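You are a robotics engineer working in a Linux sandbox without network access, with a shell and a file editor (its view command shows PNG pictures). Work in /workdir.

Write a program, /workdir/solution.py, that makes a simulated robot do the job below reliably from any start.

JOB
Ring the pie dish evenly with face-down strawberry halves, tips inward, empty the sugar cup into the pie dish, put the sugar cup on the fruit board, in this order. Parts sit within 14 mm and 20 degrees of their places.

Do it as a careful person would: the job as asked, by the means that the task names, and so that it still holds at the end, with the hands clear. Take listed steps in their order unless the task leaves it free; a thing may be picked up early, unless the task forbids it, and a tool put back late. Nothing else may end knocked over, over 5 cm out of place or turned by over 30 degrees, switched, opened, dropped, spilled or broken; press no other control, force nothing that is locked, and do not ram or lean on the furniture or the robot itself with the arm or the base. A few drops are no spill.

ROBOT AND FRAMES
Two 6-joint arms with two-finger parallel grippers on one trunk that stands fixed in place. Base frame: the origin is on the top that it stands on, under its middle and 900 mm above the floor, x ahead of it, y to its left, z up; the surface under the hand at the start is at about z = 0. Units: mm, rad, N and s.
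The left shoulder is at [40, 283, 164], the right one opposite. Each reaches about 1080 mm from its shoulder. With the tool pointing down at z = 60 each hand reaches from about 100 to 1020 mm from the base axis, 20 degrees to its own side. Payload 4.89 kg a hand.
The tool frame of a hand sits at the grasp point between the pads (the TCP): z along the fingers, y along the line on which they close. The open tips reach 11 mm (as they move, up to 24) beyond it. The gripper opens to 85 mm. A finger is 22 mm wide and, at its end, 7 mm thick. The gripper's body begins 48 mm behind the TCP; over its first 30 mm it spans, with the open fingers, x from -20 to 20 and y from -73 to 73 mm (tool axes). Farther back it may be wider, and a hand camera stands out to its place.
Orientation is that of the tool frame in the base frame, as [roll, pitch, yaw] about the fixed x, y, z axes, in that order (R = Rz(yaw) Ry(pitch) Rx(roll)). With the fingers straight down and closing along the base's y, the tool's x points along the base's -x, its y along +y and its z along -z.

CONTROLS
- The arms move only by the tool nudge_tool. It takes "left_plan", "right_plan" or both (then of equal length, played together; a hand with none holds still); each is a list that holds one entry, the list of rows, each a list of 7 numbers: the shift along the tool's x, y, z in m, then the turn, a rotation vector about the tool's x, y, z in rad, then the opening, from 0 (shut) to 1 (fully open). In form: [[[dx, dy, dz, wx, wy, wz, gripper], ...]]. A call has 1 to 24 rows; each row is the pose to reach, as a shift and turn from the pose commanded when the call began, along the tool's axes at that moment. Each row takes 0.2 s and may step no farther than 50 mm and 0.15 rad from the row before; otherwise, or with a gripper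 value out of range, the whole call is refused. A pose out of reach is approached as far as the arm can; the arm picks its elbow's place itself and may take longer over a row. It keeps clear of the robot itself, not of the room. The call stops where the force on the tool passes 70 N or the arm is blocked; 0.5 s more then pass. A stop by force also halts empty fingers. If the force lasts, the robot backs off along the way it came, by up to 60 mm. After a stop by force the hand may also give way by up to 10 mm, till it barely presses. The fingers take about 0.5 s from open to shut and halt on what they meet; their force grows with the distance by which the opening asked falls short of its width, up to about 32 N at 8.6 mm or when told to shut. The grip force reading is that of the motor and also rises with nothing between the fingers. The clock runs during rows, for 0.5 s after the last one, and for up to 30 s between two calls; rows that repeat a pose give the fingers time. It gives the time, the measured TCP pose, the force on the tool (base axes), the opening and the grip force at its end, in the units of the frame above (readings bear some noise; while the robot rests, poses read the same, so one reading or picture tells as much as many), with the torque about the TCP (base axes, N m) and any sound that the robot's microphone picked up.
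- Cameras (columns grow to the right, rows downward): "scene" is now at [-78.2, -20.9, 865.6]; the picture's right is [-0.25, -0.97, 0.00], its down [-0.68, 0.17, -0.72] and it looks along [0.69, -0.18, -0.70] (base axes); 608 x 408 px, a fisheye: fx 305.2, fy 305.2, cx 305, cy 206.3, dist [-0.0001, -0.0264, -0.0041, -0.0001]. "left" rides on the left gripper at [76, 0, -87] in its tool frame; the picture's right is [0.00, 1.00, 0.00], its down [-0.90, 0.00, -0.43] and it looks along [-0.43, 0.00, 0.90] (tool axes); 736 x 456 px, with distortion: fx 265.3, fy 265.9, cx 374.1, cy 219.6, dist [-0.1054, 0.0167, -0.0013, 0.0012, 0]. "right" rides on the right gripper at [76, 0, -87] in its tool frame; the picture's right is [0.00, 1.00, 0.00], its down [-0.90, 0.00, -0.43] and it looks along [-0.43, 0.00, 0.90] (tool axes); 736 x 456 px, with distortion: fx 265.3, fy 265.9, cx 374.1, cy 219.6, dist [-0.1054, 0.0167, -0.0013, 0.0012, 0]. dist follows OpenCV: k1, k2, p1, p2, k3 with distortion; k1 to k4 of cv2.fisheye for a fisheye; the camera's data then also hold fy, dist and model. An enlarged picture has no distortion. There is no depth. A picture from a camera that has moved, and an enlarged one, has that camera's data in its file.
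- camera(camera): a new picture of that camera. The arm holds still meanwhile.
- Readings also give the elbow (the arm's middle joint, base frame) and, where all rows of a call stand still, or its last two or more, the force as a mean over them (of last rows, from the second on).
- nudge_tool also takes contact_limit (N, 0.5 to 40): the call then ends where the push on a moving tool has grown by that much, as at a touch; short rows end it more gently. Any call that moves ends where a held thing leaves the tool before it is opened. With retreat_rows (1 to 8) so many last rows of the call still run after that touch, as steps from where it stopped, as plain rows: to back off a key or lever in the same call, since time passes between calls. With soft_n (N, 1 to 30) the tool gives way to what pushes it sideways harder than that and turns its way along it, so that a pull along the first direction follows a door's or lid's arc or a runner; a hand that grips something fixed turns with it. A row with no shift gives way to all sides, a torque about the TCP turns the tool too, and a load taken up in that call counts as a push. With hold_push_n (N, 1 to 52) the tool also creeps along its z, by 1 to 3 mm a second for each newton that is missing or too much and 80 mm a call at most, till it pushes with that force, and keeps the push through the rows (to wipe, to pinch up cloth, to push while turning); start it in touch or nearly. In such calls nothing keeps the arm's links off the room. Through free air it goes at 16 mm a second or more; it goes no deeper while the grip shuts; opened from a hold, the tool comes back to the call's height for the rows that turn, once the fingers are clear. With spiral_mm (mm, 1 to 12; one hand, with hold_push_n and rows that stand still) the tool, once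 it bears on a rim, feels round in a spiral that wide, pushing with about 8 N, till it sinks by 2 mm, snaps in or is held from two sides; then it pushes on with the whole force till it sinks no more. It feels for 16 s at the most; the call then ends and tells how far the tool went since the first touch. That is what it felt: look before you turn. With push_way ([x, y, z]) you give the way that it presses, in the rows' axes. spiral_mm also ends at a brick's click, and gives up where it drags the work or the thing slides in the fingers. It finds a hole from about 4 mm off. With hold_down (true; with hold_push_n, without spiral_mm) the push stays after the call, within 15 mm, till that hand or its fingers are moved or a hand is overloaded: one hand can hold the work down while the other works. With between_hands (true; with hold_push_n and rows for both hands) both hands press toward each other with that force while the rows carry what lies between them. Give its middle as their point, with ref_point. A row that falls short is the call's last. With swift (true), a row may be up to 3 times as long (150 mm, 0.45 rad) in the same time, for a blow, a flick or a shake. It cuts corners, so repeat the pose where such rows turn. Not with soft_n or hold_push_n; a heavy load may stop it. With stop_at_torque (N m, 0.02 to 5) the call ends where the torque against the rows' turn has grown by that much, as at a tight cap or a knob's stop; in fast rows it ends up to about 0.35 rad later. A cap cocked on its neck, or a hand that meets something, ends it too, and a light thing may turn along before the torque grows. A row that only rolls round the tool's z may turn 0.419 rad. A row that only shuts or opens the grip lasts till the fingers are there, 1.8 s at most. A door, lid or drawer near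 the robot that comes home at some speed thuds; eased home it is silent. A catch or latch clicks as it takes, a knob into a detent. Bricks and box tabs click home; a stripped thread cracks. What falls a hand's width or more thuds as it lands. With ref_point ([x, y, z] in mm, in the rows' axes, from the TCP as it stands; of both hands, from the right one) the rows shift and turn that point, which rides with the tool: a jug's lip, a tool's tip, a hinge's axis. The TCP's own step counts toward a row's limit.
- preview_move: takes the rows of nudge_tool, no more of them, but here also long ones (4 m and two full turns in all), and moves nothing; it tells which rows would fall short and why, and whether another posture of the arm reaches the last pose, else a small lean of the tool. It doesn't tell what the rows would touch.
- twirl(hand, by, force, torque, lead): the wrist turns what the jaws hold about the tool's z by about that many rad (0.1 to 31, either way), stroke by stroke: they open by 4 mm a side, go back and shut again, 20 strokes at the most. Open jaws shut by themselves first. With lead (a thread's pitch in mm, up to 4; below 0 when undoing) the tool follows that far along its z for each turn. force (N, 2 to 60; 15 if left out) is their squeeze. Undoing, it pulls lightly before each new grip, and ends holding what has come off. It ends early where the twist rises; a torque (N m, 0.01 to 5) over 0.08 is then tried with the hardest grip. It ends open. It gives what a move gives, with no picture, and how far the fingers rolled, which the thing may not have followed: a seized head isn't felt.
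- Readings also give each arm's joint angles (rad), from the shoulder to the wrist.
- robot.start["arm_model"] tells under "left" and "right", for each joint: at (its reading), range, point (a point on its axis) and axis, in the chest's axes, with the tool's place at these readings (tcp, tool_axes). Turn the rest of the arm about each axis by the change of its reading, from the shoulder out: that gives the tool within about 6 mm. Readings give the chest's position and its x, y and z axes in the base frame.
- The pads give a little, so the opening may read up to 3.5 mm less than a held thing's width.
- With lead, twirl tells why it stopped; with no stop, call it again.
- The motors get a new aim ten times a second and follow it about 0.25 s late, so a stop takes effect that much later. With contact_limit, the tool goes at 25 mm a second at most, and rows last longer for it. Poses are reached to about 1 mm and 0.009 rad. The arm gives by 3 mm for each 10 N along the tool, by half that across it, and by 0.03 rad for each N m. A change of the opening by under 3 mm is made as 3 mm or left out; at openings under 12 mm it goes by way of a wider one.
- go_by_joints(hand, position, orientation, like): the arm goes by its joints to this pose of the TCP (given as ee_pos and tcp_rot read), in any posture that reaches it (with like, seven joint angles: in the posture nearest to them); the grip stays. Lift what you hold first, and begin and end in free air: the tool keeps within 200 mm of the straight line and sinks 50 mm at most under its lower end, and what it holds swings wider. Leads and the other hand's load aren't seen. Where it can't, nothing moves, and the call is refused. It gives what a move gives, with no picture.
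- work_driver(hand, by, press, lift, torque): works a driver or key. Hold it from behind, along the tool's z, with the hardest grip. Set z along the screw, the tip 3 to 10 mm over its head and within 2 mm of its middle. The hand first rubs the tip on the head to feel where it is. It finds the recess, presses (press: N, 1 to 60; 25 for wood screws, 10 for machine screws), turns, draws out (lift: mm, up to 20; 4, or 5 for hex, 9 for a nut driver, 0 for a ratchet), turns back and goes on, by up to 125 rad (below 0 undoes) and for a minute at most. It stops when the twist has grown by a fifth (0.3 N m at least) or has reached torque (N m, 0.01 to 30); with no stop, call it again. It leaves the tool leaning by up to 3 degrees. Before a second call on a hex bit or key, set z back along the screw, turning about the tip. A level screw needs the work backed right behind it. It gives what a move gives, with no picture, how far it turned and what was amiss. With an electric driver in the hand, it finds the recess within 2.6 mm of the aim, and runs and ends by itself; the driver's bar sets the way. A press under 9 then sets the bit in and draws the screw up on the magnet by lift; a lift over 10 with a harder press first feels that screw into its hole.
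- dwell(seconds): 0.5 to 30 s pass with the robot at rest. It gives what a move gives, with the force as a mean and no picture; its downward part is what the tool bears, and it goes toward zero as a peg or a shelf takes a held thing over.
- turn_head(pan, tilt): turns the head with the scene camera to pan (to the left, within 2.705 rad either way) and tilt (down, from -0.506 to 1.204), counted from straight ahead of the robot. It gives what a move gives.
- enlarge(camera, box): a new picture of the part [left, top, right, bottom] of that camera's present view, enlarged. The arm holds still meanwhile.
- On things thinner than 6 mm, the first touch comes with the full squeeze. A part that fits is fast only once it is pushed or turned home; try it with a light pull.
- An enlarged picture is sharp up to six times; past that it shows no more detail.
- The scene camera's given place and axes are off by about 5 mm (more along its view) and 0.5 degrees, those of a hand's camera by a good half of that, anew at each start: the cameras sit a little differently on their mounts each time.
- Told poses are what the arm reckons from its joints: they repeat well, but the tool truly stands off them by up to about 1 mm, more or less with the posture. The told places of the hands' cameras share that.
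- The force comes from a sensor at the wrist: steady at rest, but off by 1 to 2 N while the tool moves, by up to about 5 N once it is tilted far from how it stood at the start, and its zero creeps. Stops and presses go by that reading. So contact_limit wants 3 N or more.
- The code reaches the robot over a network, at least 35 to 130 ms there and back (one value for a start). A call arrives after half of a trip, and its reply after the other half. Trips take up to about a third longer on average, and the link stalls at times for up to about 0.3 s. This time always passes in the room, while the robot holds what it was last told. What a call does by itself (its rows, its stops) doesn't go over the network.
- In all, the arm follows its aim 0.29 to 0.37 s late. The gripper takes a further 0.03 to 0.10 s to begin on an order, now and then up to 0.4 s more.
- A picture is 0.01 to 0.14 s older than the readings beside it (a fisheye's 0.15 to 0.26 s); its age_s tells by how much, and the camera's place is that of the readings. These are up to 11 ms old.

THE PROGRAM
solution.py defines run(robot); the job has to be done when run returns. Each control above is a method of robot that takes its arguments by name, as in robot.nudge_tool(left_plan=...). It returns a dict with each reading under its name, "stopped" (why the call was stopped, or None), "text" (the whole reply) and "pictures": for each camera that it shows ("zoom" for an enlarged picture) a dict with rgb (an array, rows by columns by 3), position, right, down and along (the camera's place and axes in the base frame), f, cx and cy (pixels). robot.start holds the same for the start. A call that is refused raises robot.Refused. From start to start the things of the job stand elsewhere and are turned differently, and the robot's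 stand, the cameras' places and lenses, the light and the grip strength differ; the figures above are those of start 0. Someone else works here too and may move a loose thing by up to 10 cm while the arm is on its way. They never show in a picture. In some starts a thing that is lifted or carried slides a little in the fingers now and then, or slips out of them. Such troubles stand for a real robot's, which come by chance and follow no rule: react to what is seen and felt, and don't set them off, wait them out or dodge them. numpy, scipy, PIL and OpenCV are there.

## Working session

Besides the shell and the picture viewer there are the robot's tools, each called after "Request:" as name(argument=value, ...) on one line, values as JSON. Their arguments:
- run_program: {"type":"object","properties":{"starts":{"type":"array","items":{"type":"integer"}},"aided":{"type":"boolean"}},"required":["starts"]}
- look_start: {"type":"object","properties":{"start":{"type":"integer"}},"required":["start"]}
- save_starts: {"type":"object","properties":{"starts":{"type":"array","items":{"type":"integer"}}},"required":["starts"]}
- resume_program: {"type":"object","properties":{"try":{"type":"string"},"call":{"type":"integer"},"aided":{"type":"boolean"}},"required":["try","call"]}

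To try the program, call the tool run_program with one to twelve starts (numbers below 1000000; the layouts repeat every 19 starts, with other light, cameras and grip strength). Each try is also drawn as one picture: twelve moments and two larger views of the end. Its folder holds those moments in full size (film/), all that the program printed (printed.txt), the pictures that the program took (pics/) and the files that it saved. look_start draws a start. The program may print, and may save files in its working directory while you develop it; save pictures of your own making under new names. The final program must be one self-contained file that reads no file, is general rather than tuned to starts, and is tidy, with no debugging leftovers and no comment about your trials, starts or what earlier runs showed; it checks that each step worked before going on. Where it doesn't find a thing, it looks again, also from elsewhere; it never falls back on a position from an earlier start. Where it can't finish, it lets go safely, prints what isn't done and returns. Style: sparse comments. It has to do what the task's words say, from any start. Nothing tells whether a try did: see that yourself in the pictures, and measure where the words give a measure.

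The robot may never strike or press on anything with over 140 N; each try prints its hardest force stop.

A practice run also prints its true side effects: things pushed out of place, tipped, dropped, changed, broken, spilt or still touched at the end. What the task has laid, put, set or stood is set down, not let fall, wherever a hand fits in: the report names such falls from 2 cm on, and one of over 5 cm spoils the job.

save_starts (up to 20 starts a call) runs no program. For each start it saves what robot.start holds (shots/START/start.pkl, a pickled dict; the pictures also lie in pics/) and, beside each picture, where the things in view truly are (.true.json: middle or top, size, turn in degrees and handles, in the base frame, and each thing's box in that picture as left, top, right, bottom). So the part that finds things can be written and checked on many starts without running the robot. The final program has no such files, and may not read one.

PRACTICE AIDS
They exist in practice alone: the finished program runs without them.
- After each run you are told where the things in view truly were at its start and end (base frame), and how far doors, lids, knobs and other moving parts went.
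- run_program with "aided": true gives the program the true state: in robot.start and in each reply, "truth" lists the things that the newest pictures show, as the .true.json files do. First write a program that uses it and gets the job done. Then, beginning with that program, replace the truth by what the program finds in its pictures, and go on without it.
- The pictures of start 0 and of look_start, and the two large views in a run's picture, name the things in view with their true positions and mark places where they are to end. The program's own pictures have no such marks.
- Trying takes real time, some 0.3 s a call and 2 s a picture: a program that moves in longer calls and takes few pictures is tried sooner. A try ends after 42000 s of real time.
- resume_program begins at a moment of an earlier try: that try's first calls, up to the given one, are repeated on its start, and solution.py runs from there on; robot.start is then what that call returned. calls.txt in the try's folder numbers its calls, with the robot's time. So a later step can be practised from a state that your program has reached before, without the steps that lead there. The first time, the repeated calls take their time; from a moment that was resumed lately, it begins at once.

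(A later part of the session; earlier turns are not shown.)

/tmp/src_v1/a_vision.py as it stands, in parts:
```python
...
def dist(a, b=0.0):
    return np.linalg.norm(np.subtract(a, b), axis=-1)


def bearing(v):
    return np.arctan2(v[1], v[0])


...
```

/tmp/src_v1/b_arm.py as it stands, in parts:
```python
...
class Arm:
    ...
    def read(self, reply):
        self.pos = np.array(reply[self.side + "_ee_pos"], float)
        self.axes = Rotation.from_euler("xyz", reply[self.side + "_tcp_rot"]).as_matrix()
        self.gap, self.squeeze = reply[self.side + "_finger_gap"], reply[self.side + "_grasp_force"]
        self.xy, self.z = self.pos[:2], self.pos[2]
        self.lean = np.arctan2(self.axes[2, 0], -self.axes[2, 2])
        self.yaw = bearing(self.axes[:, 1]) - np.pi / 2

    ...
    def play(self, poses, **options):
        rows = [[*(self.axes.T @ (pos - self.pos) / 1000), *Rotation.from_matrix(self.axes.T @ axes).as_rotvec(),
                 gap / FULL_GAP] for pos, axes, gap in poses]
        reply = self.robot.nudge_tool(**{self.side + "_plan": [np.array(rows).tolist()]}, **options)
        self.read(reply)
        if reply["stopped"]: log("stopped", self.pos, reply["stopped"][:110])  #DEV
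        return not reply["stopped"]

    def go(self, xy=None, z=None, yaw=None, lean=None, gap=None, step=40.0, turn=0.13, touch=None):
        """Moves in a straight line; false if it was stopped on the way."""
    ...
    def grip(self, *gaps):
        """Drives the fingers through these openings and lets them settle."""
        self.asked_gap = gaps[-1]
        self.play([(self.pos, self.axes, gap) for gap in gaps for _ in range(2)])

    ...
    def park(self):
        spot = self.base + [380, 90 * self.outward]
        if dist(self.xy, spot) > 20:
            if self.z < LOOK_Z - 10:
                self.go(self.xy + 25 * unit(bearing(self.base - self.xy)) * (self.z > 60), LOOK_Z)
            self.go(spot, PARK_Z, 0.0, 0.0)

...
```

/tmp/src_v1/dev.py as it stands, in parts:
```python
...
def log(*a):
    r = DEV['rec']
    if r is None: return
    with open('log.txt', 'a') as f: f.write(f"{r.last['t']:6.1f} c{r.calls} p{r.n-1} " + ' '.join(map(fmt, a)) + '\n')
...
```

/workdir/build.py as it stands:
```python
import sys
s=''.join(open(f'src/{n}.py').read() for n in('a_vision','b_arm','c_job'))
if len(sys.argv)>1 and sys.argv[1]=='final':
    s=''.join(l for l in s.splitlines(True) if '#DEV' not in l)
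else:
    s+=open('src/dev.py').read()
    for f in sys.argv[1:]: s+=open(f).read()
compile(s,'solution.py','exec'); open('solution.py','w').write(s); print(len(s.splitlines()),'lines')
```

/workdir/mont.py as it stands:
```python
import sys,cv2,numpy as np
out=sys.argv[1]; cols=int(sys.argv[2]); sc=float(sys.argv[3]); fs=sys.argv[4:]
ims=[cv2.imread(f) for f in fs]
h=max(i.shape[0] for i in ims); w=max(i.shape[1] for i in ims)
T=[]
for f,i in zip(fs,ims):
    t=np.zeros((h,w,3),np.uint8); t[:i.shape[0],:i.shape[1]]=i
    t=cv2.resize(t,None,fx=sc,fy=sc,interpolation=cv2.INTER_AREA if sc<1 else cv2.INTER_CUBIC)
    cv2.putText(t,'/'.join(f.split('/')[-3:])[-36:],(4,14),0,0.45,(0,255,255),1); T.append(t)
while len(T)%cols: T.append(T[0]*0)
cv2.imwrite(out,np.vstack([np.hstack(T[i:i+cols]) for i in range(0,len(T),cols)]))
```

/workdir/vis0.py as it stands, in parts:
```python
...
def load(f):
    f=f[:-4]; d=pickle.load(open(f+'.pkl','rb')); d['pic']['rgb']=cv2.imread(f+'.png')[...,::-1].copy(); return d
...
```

Request:
run_program(starts=[2,3,4,5,6,8], aided=true)

```text
start 2: the program ran to its end; ended at 104 s after 75 calls; force stops 0; side effects: none; picture: runs/020_start2/film.png
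truly, at the start (base frame, mm): pie dish middle [670.0, -65.0, 20.0], turned 147.0 degrees; strawberry half middle [624.0, 346.0, 21.0], turned -70.0 degrees; strawberry half middle [613.0, 285.0, 21.0], turned 81.0 degrees; strawberry half middle [630.0, 224.0, 21.0], turned -94.0 degrees; strawberry half middle [632.0, 157.0, 21.0], turned -113.0 degrees; strawberry half middle [692.0, 319.0, 21.0], turned 121.0 degrees; strawberry half middle [708.0, 255.0, 21.0], turned -102.0 degrees; strawberry half middle [698.0, 193.0, 21.0], turned 119.0 degrees; sugar cup middle [629.0, -306.0, 17.0], turned 166.0 degrees; fruit board middle [661.0, 255.0, 6.0], turned -87.0 degrees; strawberry slice middle [385.0, -48.0, 70.0], turned -155.0 degrees; strawberry slice middle [383.0, -73.0, 54.0], turned -47.0 degrees; strawberry slice middle [394.0, -34.0, 60.0], turned 86.0 degrees; strawberry slice middle [372.0, -55.0, 60.0], turned 126.0 degrees; strawberry slice middle [366.0, -78.0, 55.0], turned -32.0 degrees; strawberry slice middle [393.0, -56.0, 48.0], turned -38.0 degrees
truly, at the end (base frame, mm): pie dish middle [670.0, -65.0, 20.0], turned 147.0 degrees; strawberry half middle [582.0, 72.0, 7.0], turned 145.0 degrees; strawberry half middle [659.0, 108.0, 15.0], turned 89.0 degrees; strawberry half middle [625.0, 215.0, 21.0], turned -97.0 degrees; strawberry half middle [629.0, 161.0, 21.0], turned -113.0 degrees; strawberry half middle [642.0, 258.0, 21.0], turned 79.0 degrees; strawberry half middle [683.0, 90.0, 16.0], turned -157.0 degrees; strawberry half middle [620.0, 90.0, 9.0], turned 110.0 degrees; sugar cup middle [629.0, -306.0, 17.0], turned 166.0 degrees; fruit board middle [661.0, 255.0, 6.0], turned -87.0 degrees; sugar dish middle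 [435.0, -435.0, 23.0], turned -90.0 degrees; kitchen scale tare button middle [564.0, -565.0, 19.0], slid to -0.0 (shut 0.0, open 2.0); strawberry top middle [484.0, 231.0, 13.0], turned -98.0 degrees; strawberry top middle [459.0, 231.0, 21.0], turned -116.0 degrees; teaspoon middle [265.0, -450.0, 7.0], turned -15.0 degrees; strawberry top middle [473.0, 287.0, 10.0], turned -101.0 degrees
truly, parts that move: kitchen scale tare button slides from 0 (shut) to 2 (open) mm: -0 at the start, -0 to -0 on the way, -0 at the end; clamshell lid turns from 0 (shut) to 180 (open) degrees: 180 at the start, 180 to 180 on the way, 180 at the end

start 3: the program ran to its end; ended at 160 s after 112 calls; force stops 0; side effects: none; picture: runs/020_start3/film.png
truly, at the start (base frame, mm): pie dish middle [691.0, -140.0, 20.0], turned -119.0 degrees; strawberry half middle [594.0, 267.0, 21.0], turned -64.0 degrees; strawberry half middle [591.0, 206.0, 21.0], turned 87.0 degrees; strawberry half middle [614.0, 146.0, 21.0], turned -87.0 degrees; strawberry half middle [623.0, 81.0, 21.0], turned -106.0 degrees; strawberry half middle [665.0, 248.0, 21.0], turned 127.0 degrees; strawberry half middle [688.0, 186.0, 21.0], turned -96.0 degrees; strawberry half middle [685.0, 123.0, 21.0], turned 126.0 degrees; sugar cup middle [676.0, -336.0, 17.0], turned -175.0 degrees; fruit board middle [642.0, 181.0, 6.0], turned -81.0 degrees; strawberry top middle [484.0, 181.0, 13.0], turned -98.0 degrees; strawberry top middle [459.0, 181.0, 21.0], turned -116.0 degrees; strawberry top middle [473.0, 238.0, 10.0], turned -101.0 degrees; strawberry top middle [446.0, 210.0, 10.0], turned -96.0 degrees; strawberry top middle [421.0, 179.0, 11.0], turned -111.0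 degrees; strawberry slice middle [385.0, -98.0, 70.0], turned -155.0 degrees
truly, at the end (base frame, mm): pie dish middle [691.0, -140.0, 20.0], turned -119.0 degrees; strawberry half middle [594.0, 267.0, 21.0], turned -64.0 degrees; strawberry half middle [594.0, 215.0, 21.0], turned 85.0 degrees; strawberry half middle [594.0, 1.0, 9.0], turned 41.0 degrees; strawberry half middle [696.0, 29.0, 9.0], turned 110.0 degrees; strawberry half middle [657.0, -25.0, 7.0], turned -151.0 degrees; strawberry half middle [760.0, 43.0, 7.0], turned 76.0 degrees; strawberry half middle [701.0, 65.0, 23.0], turned -32.0 degrees; sugar cup middle [676.0, -336.0, 17.0], turned -175.0 degrees; fruit board middle [642.0, 181.0, 6.0], turned -81.0 degrees; sugar dish middle [435.0, -485.0, 23.0], turned -90.0 degrees; strawberry slice middle [394.0, -84.0, 60.0], turned 86.0 degrees; kitchen scale tare button middle [564.0, -615.0, 19.0], slid to -0.0 (shut 0.0, open 2.0); strawberry top middle [484.0, 181.0, 13.0], turned -98.0 degrees; strawberry slice middle [385.0, -98.0, 70.0], turned -155.0 degrees; strawberry slice middle [387.0, -81.0, 55.0], turned 4.0 degrees
truly, parts that move: kitchen scale tare button slides from 0 (shut) to 2 (open) mm: -0 at the start, -0 to -0 on the way, -0 at the end; clamshell lid turns from 0 (shut) to 180 (open) degrees: 180 at the start, 180 to 180 on the way, 180 at the end

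start 4: the program ran to its end; ended at 90 s after 64 calls; force stops 0; side effects: none; picture: runs/020_start4/film.png
truly, at the start (base frame, mm): pie dish middle [656.0, -333.0, 20.0], turned 87.0 degrees; strawberry half middle [707.0, -126.0, 21.0], turned 119.0 degrees; strawberry half middle [707.0, -65.0, 21.0], turned -90.0 degrees; strawberry half middle [681.0, -7.0, 21.0], turned 95.0 degrees; strawberry half middle [668.0, 58.0, 21.0], turned 77.0 degrees; strawberry half middle [635.0, -111.0, 21.0], turned -50.0 degrees; strawberry half middle [609.0, -50.0, 21.0], turned 87.0 degrees; strawberry half middle [609.0, 12.0, 21.0], turned -51.0 degrees; sugar cup middle [631.0, -503.0, 17.0], turned 151.0 degrees; fruit board middle [655.0, -43.0, 6.0], turned 102.0 degrees; strawberry top middle [459.0, 81.0, 21.0], turned -116.0 degrees; strawberry top middle [484.0, 81.0, 13.0], turned -98.0 degrees; strawberry top middle [473.0, 137.0, 10.0], turned -101.0 degrees; strawberry top middle [446.0, 109.0, 10.0], turned -96.0 degrees; strawberry top middle [421.0, 79.0, 11.0], turned -111.0 degrees; clamshell lid middle [415.0, 96.0, 13.0], turned to 180.0 degrees (shut 0.0, open 180.0)
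truly, at the end (base frame, mm): pie dish middle [656.0, -333.0, 20.0], turned 87.0 degrees; strawberry half middle [709.0, -126.0, 21.0], turned 120.0 degrees; strawberry half middle [650.0, -204.0, 7.0], turned -124.0 degrees; strawberry half middle [656.0, -134.0, 21.0], turned -12.0 degrees; strawberry half middle [726.0, -223.0, 9.0], turned -176.0 degrees; strawberry half middle [632.0, -109.0, 21.0], turned -50.0 degrees; strawberry half middle [622.0, -313.0, 12.0], turned -154.0 degrees; strawberry half middle [700.0, -151.0, 27.0], turned -118.0 degrees; sugar cup middle [631.0, -503.0, 17.0], turned 151.0 degrees; fruit board middle [655.0, -43.0, 6.0], turned 102.0 degrees; scraps tub lid middle [649.0, 500.0, 135.0], turned to -0.0 degrees (shut 0.0, open 108.0); scraps tub middle [650.0, 500.0, 64.0], turned -90.0 degrees; tea towel middle [345.0, 502.0, 3.0], its own corners [[178.0, 616.0, 1.0], [180.0, 611.0, 3.0], [187.0, 612.0, 4.0], [192.0, 612.0, 6.0]], 27% lying open; strawberry slice middle [394.0, -184.0, 60.0], turned 86.0 degrees; strawberry slice middle [385.0, -198.0, 70.0], turned -155.0 degrees; strawberry slice middle [387.0, -182.0, 55.0], turned 4.0 degrees
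truly, parts that move: clamshell lid turns from 0 (shut) to 180 (open) degrees: 180 at the start, 180 to 180 on the way, 180 at the end; scraps tub lid turns from 0 (shut) to 108 (open) degrees: -0 at the start, -0 to -0 on the way, -0 at the end; kitchen scale tare button slides from 0 (shut) to 2 (open) mm: -0 at the start, -0 to -0 on the way, -0 at the end

start 5: the program ran to its end; ended at 136 s after 99 calls; force stops 0; side effects: none; picture: runs/020_start5/film.png
truly, at the start (base frame, mm): pie dish middle [634.0, -135.0, 20.0], turned -57.0 degrees; strawberry half middle [678.0, 95.0, 21.0], turned 114.0 degrees; strawberry half middle [685.0, 156.0, 21.0], turned -96.0 degrees; strawberry half middle [664.0, 216.0, 21.0], turned 90.0 degrees; strawberry half middle [658.0, 282.0, 21.0], turned 71.0 degrees; strawberry half middle [608.0, 117.0, 21.0], turned -56.0 degrees; strawberry half middle [588.0, 180.0, 21.0], turned 81.0 degrees; strawberry half middle [594.0, 243.0, 21.0], turned -57.0 degrees; sugar cup middle [551.0, -323.0, 17.0], turned 100.0 degrees; fruit board middle [635.0, 183.0, 6.0], turned 96.0 degrees; strawberry top middle [434.0, 281.0, 13.0], turned -98.0 degrees; strawberry top middle [409.0, 281.0, 21.0], turned -116.0 degrees; strawberry top middle [423.0, 337.0, 10.0], turned -101.0 degrees; strawberry top middle [396.0, 309.0, 10.0], turned -96.0 degrees; sugar dish middle [385.0, -385.0, 23.0], turned -90.0 degrees; strawberry top middle [371.0, 279.0, 11.0], turned -111.0 degrees
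truly, at the end (base frame, mm): pie dish middle [634.0, -135.0, 20.0], turned -57.0 degrees; strawberry half middle [673.0, -135.0, 12.0], turned -1.0 degrees; strawberry half middle [624.0, 4.0, 9.0], turned 63.0 degrees; strawberry half middle [654.0, 81.0, 19.0], turned -169.0 degrees; strawberry half middle [670.0, 16.0, 9.0], turned -150.0 degrees; strawberry half middle [608.0, 117.0, 21.0], turned -56.0 degrees; strawberry half middle [598.0, 63.0, 21.0], turned 15.0 degrees; strawberry half middle [638.0, 41.0, 22.0], turned 16.0 degrees; sugar cup middle [551.0, -323.0, 17.0], turned 100.0 degrees; fruit board middle [635.0, 183.0, 6.0], turned 96.0 degrees; kitchen scale tare button middle [514.0, -515.0, 19.0], slid to -0.0 (shut 0.0, open 2.0); sugar dish middle [385.0, -385.0, 23.0], turned -90.0 degrees; kitchen scale middle [600.0, -460.0, 9.0], turned -90.0 degrees; strawberry slice middle [344.0, 16.0, 60.0], turned 86.0 degrees; funnel cake middle [304.0, -660.0, 15.0]; strawberry slice middle [335.0, 2.0, 70.0], turned -155.0 degrees
truly, parts that move: kitchen scale tare button slides from 0 (shut) to 2 (open) mm: -0 at the start, -0 to -0 on the way, -0 at the end; clamshell lid turns from 0 (shut) to 180 (open) degrees: 180 at the start, 180 to 180 on the way, 180 at the end

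start 6: the program ran to its end; ended at 114 s after 77 calls; force stops 0; side effects: none; picture: runs/020_start6/film.png
truly, at the start (base frame, mm): pie dish middle [658.0, -254.0, 20.0], turned -74.0 degrees; strawberry half middle [687.0, -55.0, 21.0], turned 108.0 degrees; strawberry half middle [700.0, 5.0, 21.0], turned -102.0 degrees; strawberry half middle [686.0, 67.0, 21.0], turned 84.0 degrees; strawberry half middle [686.0, 134.0, 21.0], turned 65.0 degrees; strawberry half middle [620.0, -26.0, 21.0], turned -62.0 degrees; strawberry half middle [606.0, 39.0, 21.0], turned 76.0 degrees; strawberry half middle [619.0, 101.0, 21.0], turned -63.0 degrees; sugar cup middle [634.0, -477.0, 17.0], turned -141.0 degrees; fruit board middle [653.0, 38.0, 6.0], turned 90.0 degrees; strawberry slice middle [385.0, -148.0, 70.0], turned -155.0 degrees; strawberry slice middle [383.0, -173.0, 54.0], turned -47.0 degrees; strawberry slice middle [366.0, -178.0, 55.0], turned -32.0 degrees; strawberry slice middle [372.0, -155.0, 60.0], turned 126.0 degrees; strawberry slice middle [394.0, -134.0, 60.0], turned 86.0 degrees; strawberry slice middle [393.0, -156.0, 48.0], turned -38.0 degrees
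truly, at the end (base frame, mm): pie dish middle [658.0, -254.0, 20.0], turned -74.0 degrees; strawberry half middle [708.0, -159.0, 16.0], turned 70.0 degrees; strawberry half middle [627.0, -148.0, 7.0], turned 96.0 degrees; strawberry half middle [745.0, -115.0, 7.0], turned -3.0 degrees; strawberry half middle [633.0, -58.0, 21.0], turned 133.0 degrees; strawberry half middle [617.0, -24.0, 21.0], turned -63.0 degrees; strawberry half middle [695.0, -122.0, 8.0], turned 122.0 degrees; strawberry half middle [658.0, -109.0, 15.0], turned 114.0 degrees; sugar cup middle [634.0, -477.0, 17.0], turned -141.0 degrees; fruit board middle [653.0, 38.0, 6.0], turned 90.0 degrees; sugar dish middle [435.0, -535.0, 23.0], turned -90.0 degrees; strawberry slice middle [394.0, -134.0, 60.0], turned 86.0 degrees; strawberry slice middle [385.0, -148.0, 70.0], turned -155.0 degrees; strawberry slice middle [387.0, -132.0, 55.0], turned 4.0 degrees; strawberry slice middle [393.0, -156.0, 48.0], turned -38.0 degrees; strawberry slice middle [372.0, -155.0, 60.0], turned 126.0 degrees
truly, parts that move: clamshell lid turns from 0 (shut) to 180 (open) degrees: 180 at the start, 180 to 180 on the way, 180 at the end

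start 8: the program ran to its end; ended at 160 s after 112 calls; force stops 0; side effects: none; picture: runs/020_start8/film.png
truly, at the start (base frame, mm): pie dish middle [663.0, -99.0, 20.0], turned 84.0 degrees; strawberry half middle [670.0, 89.0, 21.0], turned 84.0 degrees; strawberry half middle [706.0, 139.0, 21.0], turned -125.0 degrees; strawberry half middle [718.0, 202.0, 21.0], turned 60.0 degrees; strawberry half middle [745.0, 262.0, 21.0], turned 41.0 degrees; strawberry half middle [621.0, 143.0, 21.0], turned -85.0 degrees; strawberry half middle [634.0, 208.0, 21.0], turned 52.0 degrees; strawberry half middle [670.0, 259.0, 21.0], turned -87.0 degrees; sugar cup middle [623.0, -281.0, 17.0], turned -47.0 degrees; fruit board middle [676.0, 187.0, 6.0], turned 67.0 degrees; strawberry slice middle [385.0, -48.0, 70.0], turned -155.0 degrees; strawberry slice middle [383.0, -73.0, 54.0], turned -47.0 degrees; strawberry slice middle [366.0, -78.0, 55.0], turned -32.0 degrees; strawberry slice middle [372.0, -55.0, 60.0], turned 126.0 degrees; strawberry middle [448.0, 356.0, 15.0], turned 76.0 degrees; strawberry top middle [459.0, 231.0, 21.0], turned -116.0 degrees
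truly, at the end (base frame, mm): pie dish middle [663.0, -99.0, 20.0], turned 84.0 degrees; strawberry half middle [616.0, 9.0, 17.0], turned 12.0 degrees; strawberry half middle [673.0, 18.0, 7.0], turned -67.0 degrees; strawberry half middle [767.0, 88.0, 7.0], turned 105.0 degrees; strawberry half middle [631.0, 36.0, 7.0], turned -96.0 degrees; strawberry half middle [716.0, 17.0, 9.0], turned -34.0 degrees; strawberry half middle [580.0, -5.0, 9.0], turned 130.0 degrees; strawberry half middle [768.0, 28.0, 7.0], turned -46.0 degrees; sugar cup middle [623.0, -281.0, 17.0], turned -47.0 degrees; fruit board middle [676.0, 187.0, 6.0], turned 67.0 degrees; sugar dish middle [435.0, -435.0, 23.0], turned -90.0 degrees; kitchen scale tare button middle [564.0, -565.0, 19.0], slid to -0.0 (shut 0.0, open 2.0); strawberry slice middle [394.0, -34.0, 60.0], turned 86.0 degrees; teaspoon middle [265.0, -450.0, 7.0], turned -15.0 degrees; strawberry slice middle [385.0, -48.0, 70.0], turned -155.0 degrees; strawberry slice middle [387.0, -32.0, 55.0], turned 4.0 degrees
truly, parts that move: kitchen scale tare button slides from 0 (shut) to 2 (open) mm: -0 at the start, -0 to -0 on the way, -0 at the end; clamshell lid turns from 0 (shut) to 180 (open) degrees: 180 at the start, 180 to 180 on the way, 180 at the end
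```

```bash
cd /workdir && for d in runs/020_*; do echo $d; cat $d/exp.txt; done; python3 mont.py /tmp/m.png 4 0.55 runs/020_start8/p*_drop.png runs/020_start6/p*_drop.png
```

```text
runs/020_start2
0 p001 rim v 15 [(189, 42, 117, 0, [0.0, 18.0])]
1 p003 rim v 6 [(163, 49, 43, 169, [-6.0, 20.0]), (194, 45, 43, 0, [0.0, 18.0])]
2 p005 half v 6 [(284, -47, 46, 0, [12.0, 30.0]), (324, -66, 46, 0, [12.0, 30.0])]
3 p007 edge v 15 [(164, 32, 43, 0, [0.0, 18.0])]
4 p009 edge v 6 [(172, 18, 43, 20, [0.0, 30.0]), (230, -38, 54, 0, [12.0, 30.0])]
5 p011 rim v 6 [(156, 36, 30, 136, [-9.0, 41.0])]
runs/020_start3
0 p001 half v 28 [(368, -43, 52, 0, [12.0, 30.0]), (287, -57, 60, 0, [12.0, 30.0]), (322, -2, 60, 0, [12.0, 30.0])]
1 p003 rim v 15 [(120, 76, 151, 169, [-6.0, 20.0])]
2 p005 rim v 15 [(171, 40, 68, 0, [0.0, 18.0])]
3 p007 rim v 6 [(196, 25, 110, 169, [-6.0, 20.0])]
4 p009 edge v 28 [(214, -19, 59, 0, [12.0, 30.0])]
5 p011 edge v 6 [(197, -2, 69, 0, [12.0, 30.0])]
6 p013 half v 28 [(264, -64, 71, 0, [12.0, 30.0])]
7 p015 half v 15 [(183, 14, 68, 26, [-4.0, 34.0]), (213, -16, 68, 0, [12.0, 30.0])]
8 p017 edge v 15 [(169, 29, 36, 0, [0.0, 18.0]), (205, -6, 36, 6, [11.0, 34.0])]
runs/020_start4
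0 p001 rim v 6 [(39, 127, 202, 169, [-1.0, 25.0])]
1 p003 half v 6 [(203, -44, 34, 0, [12.0, 30.0]), (224, -50, 34, 0, [12.0, 30.0])]
2 p005 edge v 28 [(199, -41, 35, 0, [12.0, 30.0]), (187, -15, 27, 23, [9.0, 44.0])]
3 p007 rim v 28 [(130, 61, 77, 0, [0.0, 18.0])]
4 p009 rim v 6 [(129, 26, 70, 169, [-6.0, 20.0])]
runs/020_start5
0 p001 rim v 6 [(39, 190, 260, 169, [-1.0, 25.0])]
1 p003 edge v 28 [(241, -47, 64, 0, [12.0, 30.0])]
2 p005 edge v 6 [(201, -14, 54, 0, [12.0, 30.0])]
3 p007 half v 6 [(512, 47, 107, 0, [0.0, 18.0])]
4 p009 rim v 28 [(142, 44, 61, 0, [0.0, 18.0])]
5 p011 edge v 15 [(216, -26, 57, 169, [6.0, 32.0]), (199, -12, 57, 0, [12.0, 30.0])]
6 p013 half v 28 [(170, 18, 34, 90, [0.0, 43.0])]
7 p015 rim v 6 [(139, 47, 40, 0, [0.0, 18.0]), (155, 40, 41, 0, [0.0, 18.0]), (201, -15, 46, 0, [12.0, 30.0]), (176, 12, 40, 90, [0.0, 43.0])]
runs/020_start6
0 p001 rim v 28 [(144, 20, 57, 169, [-6.0, 20.0])]
1 p003 edge v 28 [(198, -34, 38, 0, [12.0, 30.0]), (234, -49, 38, 0, [12.0, 30.0])]
2 p005 edge v 6 [(137, 30, 42, 169, [-6.0, 20.0]), (149, 13, 42, 27, [-4.0, 35.0])]
3 p007 rim v 6 [(158, 30, 50, 169, [-6.0, 20.0])]
4 p009 edge v 6 [(110, 56, 50, 169, [-6.0, 20.0]), (145, 17, 39, 23, [-3.0, 33.0])]
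5 p011 rim v 15 [(107, 67, 39, 19, [-1.0, 33.0]), (164, 23, 50, 169, [-6.0, 20.0])]
runs/020_start8
0 p001 edge v 28 [(214, 37, 80, 169, [-6.0, 20.0])]
1 p003 rim v 6 [(124, 82, 126, 0, [0.0, 18.0])]
2 p005 rim v 28 [(165, 62, 60, 169, [-6.0, 20.0])]
3 p007 rim v 28 [(118, 56, 40, 26, [0.0, 33.0]), (125, 84, 40, 0, [0.0, 18.0])]
4 p009 rim v 28 [(147, -3, 74, 0, [12.0, 30.0])]
5 p011 rim v 6 [(133, 26, 34, 169, [-6.0, 20.0]), (151, -7, 48, 0, [12.0, 30.0])]
6 p013 edge v 28 [(176, -19, 46, 0, [12.0, 30.0])]
7 p015 rim v 28 [(126, 13, 58, 0, [0.0, 18.0])]
8 p017 rim v 6 [(117, 27, 43, 168, [-7.0, 21.0]), (139, 27, 31, 169, [-6.0, 20.0]), (128, 18, 43, 0, [0.0, 18.0])]
```

View /tmp/m.png

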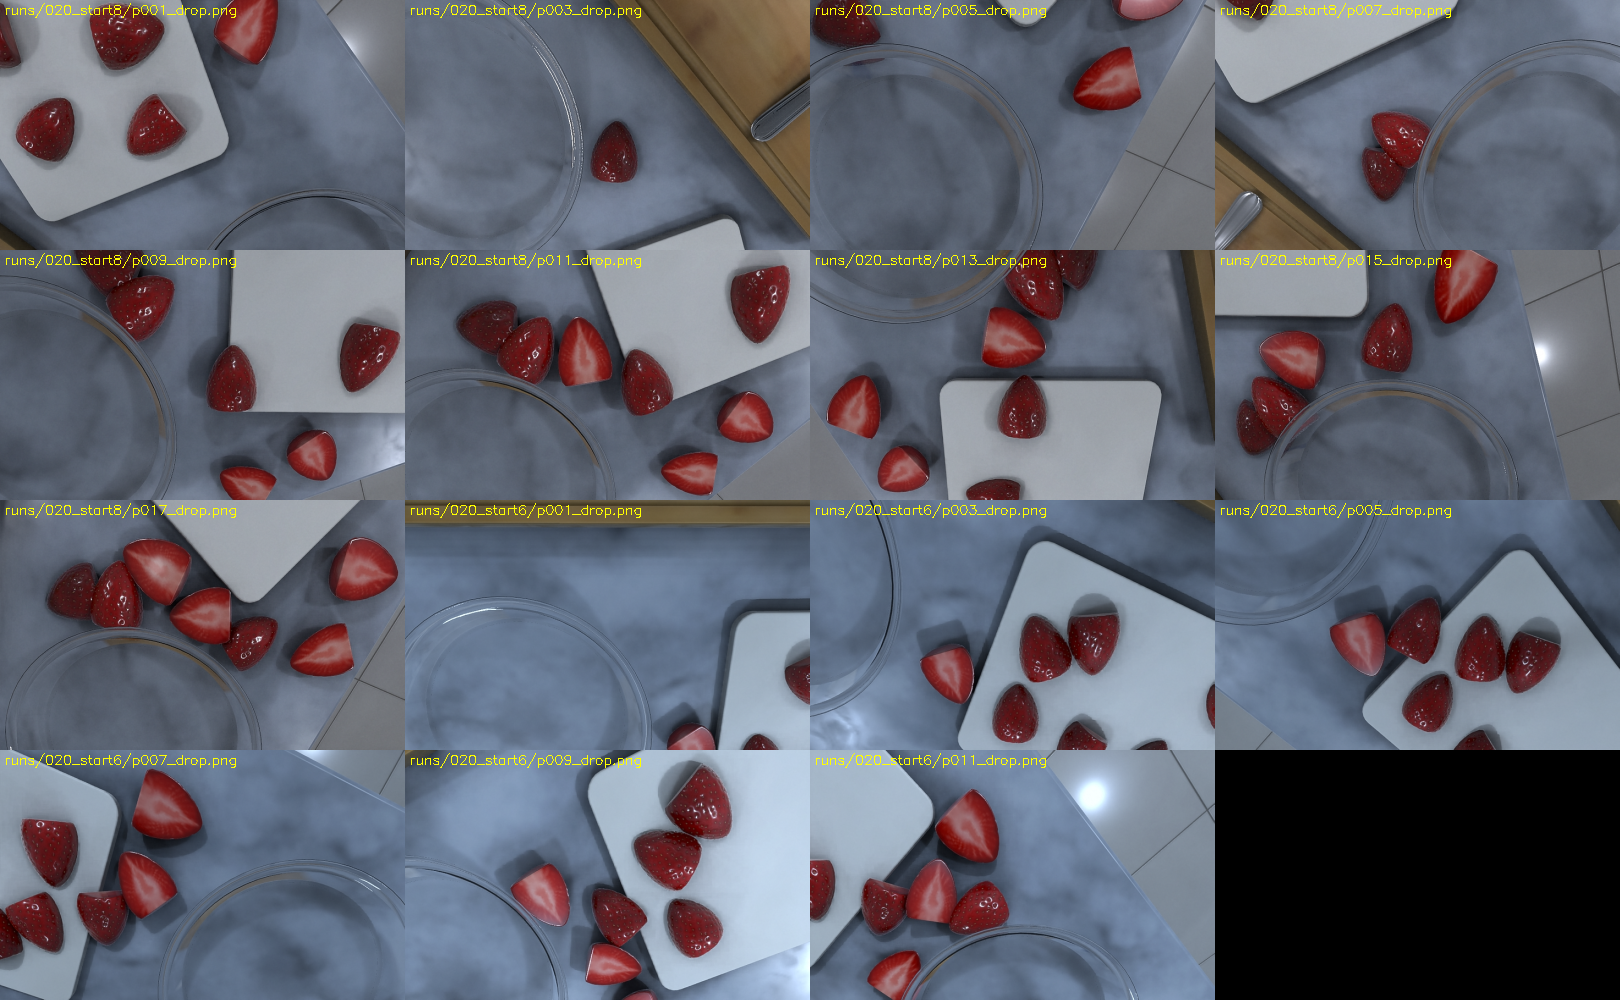

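```bash
cd /workdir && cat > slips.py <<'E'
import sys,glob,re,pickle,numpy as np
for d in sorted(sum((glob.glob(f'runs/{p}_start*') for p in sys.argv[1:]),[])):
    L=open(d+'/log.txt').read().splitlines()
    for i,l in enumerate(L):
        if 'SLIPPED' in l:
            n=int(l.split()[2][1:])
            ld=lambda k: pickle.load(open(glob.glob(f'{d}/p{k:03d}_*.pkl')[0],'rb'))
            seen={}
            before=[t for k in range(max(0,n-12),n+1) for t in ld(k)['truth'] or [] if t['name']=='strawberry half']
            after=[t for k in range(n+1,n+3) for t in ld(k)['truth'] or []]
            dish=[t for t in after if t['name']=='pie dish'][0]['centre']
            new={tuple(t['centre']):t for t in after if t['name']=='strawberry half' and all(np.linalg.norm(np.subtract(t['centre'],b['centre']))>2 for b in before)}
            pos=np.array(re.findall(r'-?[\d.]+',l.split('SLIPPED')[1]),float)
            g=[m for m in L[:i] if ' grip ' in m][-1]; mv=[m for m in L[:i] if ' move ' in m][-1]
            print(d[5:],'dt %.1f'%(float(l.split()[0])-float(g.split()[0])),mv.split('move')[1].split('flip')[0],'hand',pos.round(),[(t['centre'],t['tilt'],'d',round(np.hypot(t['centre'][0]-dish[0],t['centre'][1]-dish[1]))) for t in new.values()])
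E
python3 slips.py 012 013 014 018
```

```text
Traceback (most recent call last):
  File "/workdir/slips.py", line 3, in <module>
    L=open(d+'/log.txt').read().splitlines()
      ~~~~^^^^^^^^^^^^^^
FileNotFoundError: [Errno 2] No such file or directory: 'runs/012_start2/log.txt'
```

```bash
cd /workdir && python3 slips.py 018; grep -h TILTED runs/018_*/log.txt | awk '{print $4,$5,$6,$7,$8}' | sort | uniq -c | head -20
```

```text
018_start1 dt 10.0  left [615.4 265.4] -> [ 630.1 -127.7]  hand [ 624. -131.   71.] [([629.0, -127.0, 14.0], 0, 'd', 55)]
018_start10 dt 1.5  right [619.6   9. ] -> [ 635.  -244.6]  hand [610.   7.  72.] [([617.0, 5.0, 21.0], 0, 'd', 222)]
018_start12 dt 3.1  left [694.2 277.2] -> [ 697.7 -169. ]  hand [701. 122.  71.] [([692.0, 204.0, 21.0], 0, 'd', 409)]
018_start13 dt 3.5  left [707.4 265.6] -> [667.6 -93.2]  hand [691.  84.  72.] [([694.0, 150.0, 21.0], 0, 'd', 298)]
018_start14 dt 2.6  right [684.7  43. ] -> [ 639.2 -192.4]  hand [660. -55.  71.] [([675.0, -1.0, 21.0], 0, 'd', 242)]
018_start14 dt 2.9  right [706.6 133.6] -> [ 646.8 -294.6]  hand [689. -26.  71.] [([695.0, 40.0, 21.0], 0, 'd', 285)]
018_start14 dt 4.3  right [695.3  39.4] -> [ 647.5 -293.8]  hand [ 646. -301.   72.] [([644.0, -242.0, 14.0], 0, 'd', 11), ([694.0, -281.0, 14.0], 0, 'd', 55)]
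018_start14 dt 1.5  right [ 645.  -242.1] -> [ 648.2 -294.5]  hand [ 648. -250.   71.] [([640.0, -235.0, 14.0], 0, 'd', 17), ([602.0, -271.0, 14.0], 0, 'd', 60)]
018_start14 dt 3.7  right [654.2 188.2] -> [ 605.2 -223.8]  hand [616. -74.  70.] [([631.0, 4.0, 21.0], 0, 'd', 247)]
018_start7 dt 4.2  left [652.4 220.2] -> [612.7 -74.9]  hand [609. -49.  70.] [([628.0, 2.0, 9.0], 0, 'd', 119)]
018_start7 dt 1.4  left [607.7 -37.1] -> [609.5 -40.7]  hand [609. -46.  71.] [([614.0, -31.0, 14.0], 0, 'd', 61)]
018_start9 dt 2.8  left [728.8 283.7] -> [ 667.4 -124.6]  hand [717. 173.  71.] [([728.0, 242.0, 21.0], 0, 'd', 320)]
018_start9 dt 3.6  left [654.2 278.6] -> [616.4 -59.8]  hand [625.  84.  72.] [([639.0, 165.0, 21.0], 0, 'd', 239)]
```

```bash
cd /workdir && cat > exp11.py <<'E'

def run(robot):
    L, R = Arm(robot, 'left'), Arm(robot, 'right')
    R.park()
    cam = np.array(robot.start['pictures']['scene']['position'])
    L.go(np.array([450., 0.]), 420)
    ray = L.pos - cam
    lean = np.arctan2(-ray[2], dist(ray[:2]))
    L.go(yaw=bearing(ray), lean=lean)
    def shot(name, plane):
        p = robot.camera(camera='scene')['pictures']['scene']
        A = np.array([p[k] for k in ('right', 'down', 'along')])
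        v = A @ (L.pos - 60 * L.axes[:, 2] - cam); th = np.arctan2(dist(v[:2]), v[2])
        c = np.array([p['cx'], p['cy']]) + p['f'] * th * v[:2] / dist(v[:2])
        z = robot.enlarge(camera='scene', box=[int(c[0] - 62), int(c[1] - 52), int(c[0] + 62), int(c[1] + 52)])['pictures']['zoom']
        A = np.array([z[k] for k in ('right', 'down', 'along')])
        a, b = np.meshgrid(np.arange(-130, 130, 1 / 3), np.arange(-190, 50, 1 / 3))
        P = L.pos + a[..., None] * L.axes[:, plane] + b[..., None] * L.axes[:, 2]
        v = (P - z['position']) @ A.T
        im = cv2.remap(z['rgb'], (z['cx'] + z['f'] * v[..., 0] / v[..., 2]).astype('f'), (z['cy'] + z['f'] * v[..., 1] / v[..., 2]).astype('f'), cv2.INTER_LINEAR)
        cv2.imwrite(name + '.png', im[..., ::-1])
    for g in (0, 42, 60):
        L.grip(g, g); shot(f'front{g}', 1)
    a0 = L.axes.copy()
    L.play([(L.pos, a0 @ Rotation.from_rotvec([0, 0, k * np.pi / 24]).as_matrix(), 42) for k in range(1, 13)])
    shot('side42', 0)
E
python3 build.py exp11.py
```

```text
1057 lines
```

Request:
run_program(starts=[4], aided=true)

```text
start 4: the program crashed; ended at 7 s after 6 calls; force stops 0; side effects: none; picture: runs/021_start4/film.png
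truly, at the start (base frame, mm): pie dish middle [656.0, -333.0, 20.0], turned 87.0 degrees; strawberry half middle [707.0, -126.0, 21.0], turned 119.0 degrees; strawberry half middle [707.0, -65.0, 21.0], turned -90.0 degrees; strawberry half middle [681.0, -7.0, 21.0], turned 95.0 degrees; strawberry half middle [668.0, 58.0, 21.0], turned 77.0 degrees; strawberry half middle [635.0, -111.0, 21.0], turned -50.0 degrees; strawberry half middle [609.0, -50.0, 21.0], turned 87.0 degrees; strawberry half middle [609.0, 12.0, 21.0], turned -51.0 degrees; sugar cup middle [631.0, -503.0, 17.0], turned 151.0 degrees; fruit board middle [655.0, -43.0, 6.0], turned 102.0 degrees; strawberry top middle [459.0, 81.0, 21.0], turned -116.0 degrees; strawberry top middle [484.0, 81.0, 13.0], turned -98.0 degrees; strawberry top middle [473.0, 137.0, 10.0], turned -101.0 degrees; strawberry top middle [446.0, 109.0, 10.0], turned -96.0 degrees; strawberry top middle [421.0, 79.0, 11.0], turned -111.0 degrees; clamshell lid middle [415.0, 96.0, 13.0], turned to 180.0 degrees (shut 0.0, open 180.0)
truly, at the end (base frame, mm): pie dish middle [656.0, -333.0, 20.0], turned 87.0 degrees; strawberry half middle [707.0, -126.0, 21.0], turned 119.0 degrees; strawberry half middle [707.0, -65.0, 21.0], turned -90.0 degrees; strawberry half middle [681.0, -7.0, 21.0], turned 95.0 degrees; strawberry half middle [668.0, 58.0, 21.0], turned 77.0 degrees; strawberry half middle [635.0, -111.0, 21.0], turned -50.0 degrees; strawberry half middle [609.0, -50.0, 21.0], turned 87.0 degrees; strawberry half middle [609.0, 12.0, 21.0], turned -51.0 degrees; sugar cup middle [631.0, -503.0, 17.0], turned 151.0 degrees; fruit board middle [655.0, -43.0, 6.0], turned 102.0 degrees; sugar dish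 middle [435.0, -585.0, 23.0], turned -90.0 degrees; teaspoon middle [265.0, -600.0, 7.0], turned -15.0 degrees; kitchen scale tare button middle [564.0, -715.0, 19.0], slid to -0.0 (shut 0.0, open 2.0); strawberry slice middle [366.0, -228.0, 55.0], turned -32.0 degrees; strawberry slice middle [346.0, -230.0, 58.0], turned 11.0 degrees; strawberry slice middle [322.0, -236.0, 64.0], turned -121.0 degrees
truly, parts that move: clamshell lid turns from 0 (shut) to 180 (open) degrees: 180 at the start, 180 to 180 on the way, 180 at the end; kitchen scale tare button slides from 0 (shut) to 2 (open) mm: -0 at the start, -0 to -0 on the way, -0 at the end
Traceback (most recent call last):
  File "solution.py", line 1054, in run
    L.grip(g, g); shot(f'front{g}', 1)
                  ~~~~^^^^^^^^^^^^^^^^
  File "solution.py", line 1046, in shot
    z = robot.enlarge(camera='scene', box=[int(c[0] - 62), int(c[1] - 52), int(c[0] + 62), int(c[1] + 52)])['pictures']['zoom']
        ~~~~~~~~~~~~~^^^^^^^^^^^^^^^^^^^^^^^^^^^^^^^^^^^^^^^^^^^^^^^^^^^^^^^^^^^^^^^^^^^^^^^^^^^^^^^^^^^^^^
Refused: -2 is not a number from 0 to 408
```

```bash
cd /workdir && sed -i 's/L.go(np.array(\[450., 0.\]), 420)/L.go(np.array([450., 0.]), 300); robot.turn_head(pan=0.04, tilt=0.75)/; s/    cam = np.array(robot.start.*//; s/    ray = L.pos - cam/    cam = np.array(robot.camera(camera="scene")["pictures"]["scene"]["position"]); ray = L.pos - cam/' exp11.py && python3 build.py exp11.py
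```

```text
1057 lines
```

Request:
run_program(starts=[4])

```text
start 4: the program ran to its end; ended at 15 s after 17 calls; force stops 0; side effects: none; picture: runs/022_start4/film.png
truly, at the start (base frame, mm): pie dish middle [656.0, -333.0, 20.0], turned 87.0 degrees; strawberry half middle [707.0, -126.0, 21.0], turned 119.0 degrees; strawberry half middle [707.0, -65.0, 21.0], turned -90.0 degrees; strawberry half middle [681.0, -7.0, 21.0], turned 95.0 degrees; strawberry half middle [668.0, 58.0, 21.0], turned 77.0 degrees; strawberry half middle [635.0, -111.0, 21.0], turned -50.0 degrees; strawberry half middle [609.0, -50.0, 21.0], turned 87.0 degrees; strawberry half middle [609.0, 12.0, 21.0], turned -51.0 degrees; sugar cup middle [631.0, -503.0, 17.0], turned 151.0 degrees; fruit board middle [655.0, -43.0, 6.0], turned 102.0 degrees; strawberry top middle [459.0, 81.0, 21.0], turned -116.0 degrees; strawberry top middle [484.0, 81.0, 13.0], turned -98.0 degrees; strawberry top middle [473.0, 137.0, 10.0], turned -101.0 degrees; strawberry top middle [446.0, 109.0, 10.0], turned -96.0 degrees; strawberry top middle [421.0, 79.0, 11.0], turned -111.0 degrees; clamshell lid middle [415.0, 96.0, 13.0], turned to 180.0 degrees (shut 0.0, open 180.0)
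truly, at the end (base frame, mm): pie dish middle [656.0, -333.0, 20.0], turned 87.0 degrees; strawberry half middle [707.0, -126.0, 21.0], turned 119.0 degrees; strawberry half middle [707.0, -65.0, 21.0], turned -90.0 degrees; strawberry half middle [681.0, -7.0, 21.0], turned 95.0 degrees; strawberry half middle [668.0, 58.0, 21.0], turned 77.0 degrees; strawberry half middle [635.0, -111.0, 21.0], turned -50.0 degrees; strawberry half middle [609.0, -50.0, 21.0], turned 87.0 degrees; strawberry half middle [609.0, 12.0, 21.0], turned -51.0 degrees; sugar cup middle [631.0, -503.0, 17.0], turned 151.0 degrees; fruit board middle [655.0, -43.0, 6.0], turned 102.0 degrees; strawberry top middle [459.0, 81.0, 21.0], turned -116.0 degrees; tablespoon middle [405.0, -96.0, 28.0], turned -178.0 degrees; strawberry top middle [421.0, 79.0, 11.0], turned -111.0 degrees; strawberry top middle [484.0, 81.0, 13.0], turned -98.0 degrees; clamshell lid middle [415.0, 96.0, 13.0], turned to 180.0 degrees (shut 0.0, open 180.0); strawberry top middle [391.0, 65.0, 7.0], turned -84.0 degrees
truly, parts that move: clamshell lid turns from 0 (shut) to 180 (open) degrees: 180 at the start, 180 to 180 on the way, 180 at the end
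```

```bash
cd /workdir && python3 - <<'E'
import cv2,numpy as np
T=[]
for n in ('front0','front42','front60','side42'):
    im=cv2.imread(f'runs/022_start4/{n}.png'); im=(255*(im/255.)**0.55).astype(np.uint8); o=im.copy()
    for a in range(-120,121,20):
        x=(a+130)*3; cv2.line(o,(x,0),(x,720),(0,255,255) if a==0 else (0,180,0),1); cv2.putText(im,str(a),(x-10,712),0,0.4,(255,0,0),1)
    for b in range(-180,41,20):
        y=(b+190)*3; cv2.line(o,(0,y),(780,y),(0,255,255) if b==0 else (0,180,0),1); cv2.putText(im,str(b),(2,y-2),0,0.4,(255,0,0),1)
    T.append(cv2.addWeighted(im,.65,o,.35,0))
cv2.imwrite('/tmp/m.png',np.vstack([np.hstack(T[:2]),np.hstack(T[2:])]))
E
```

```text
(no output)
```

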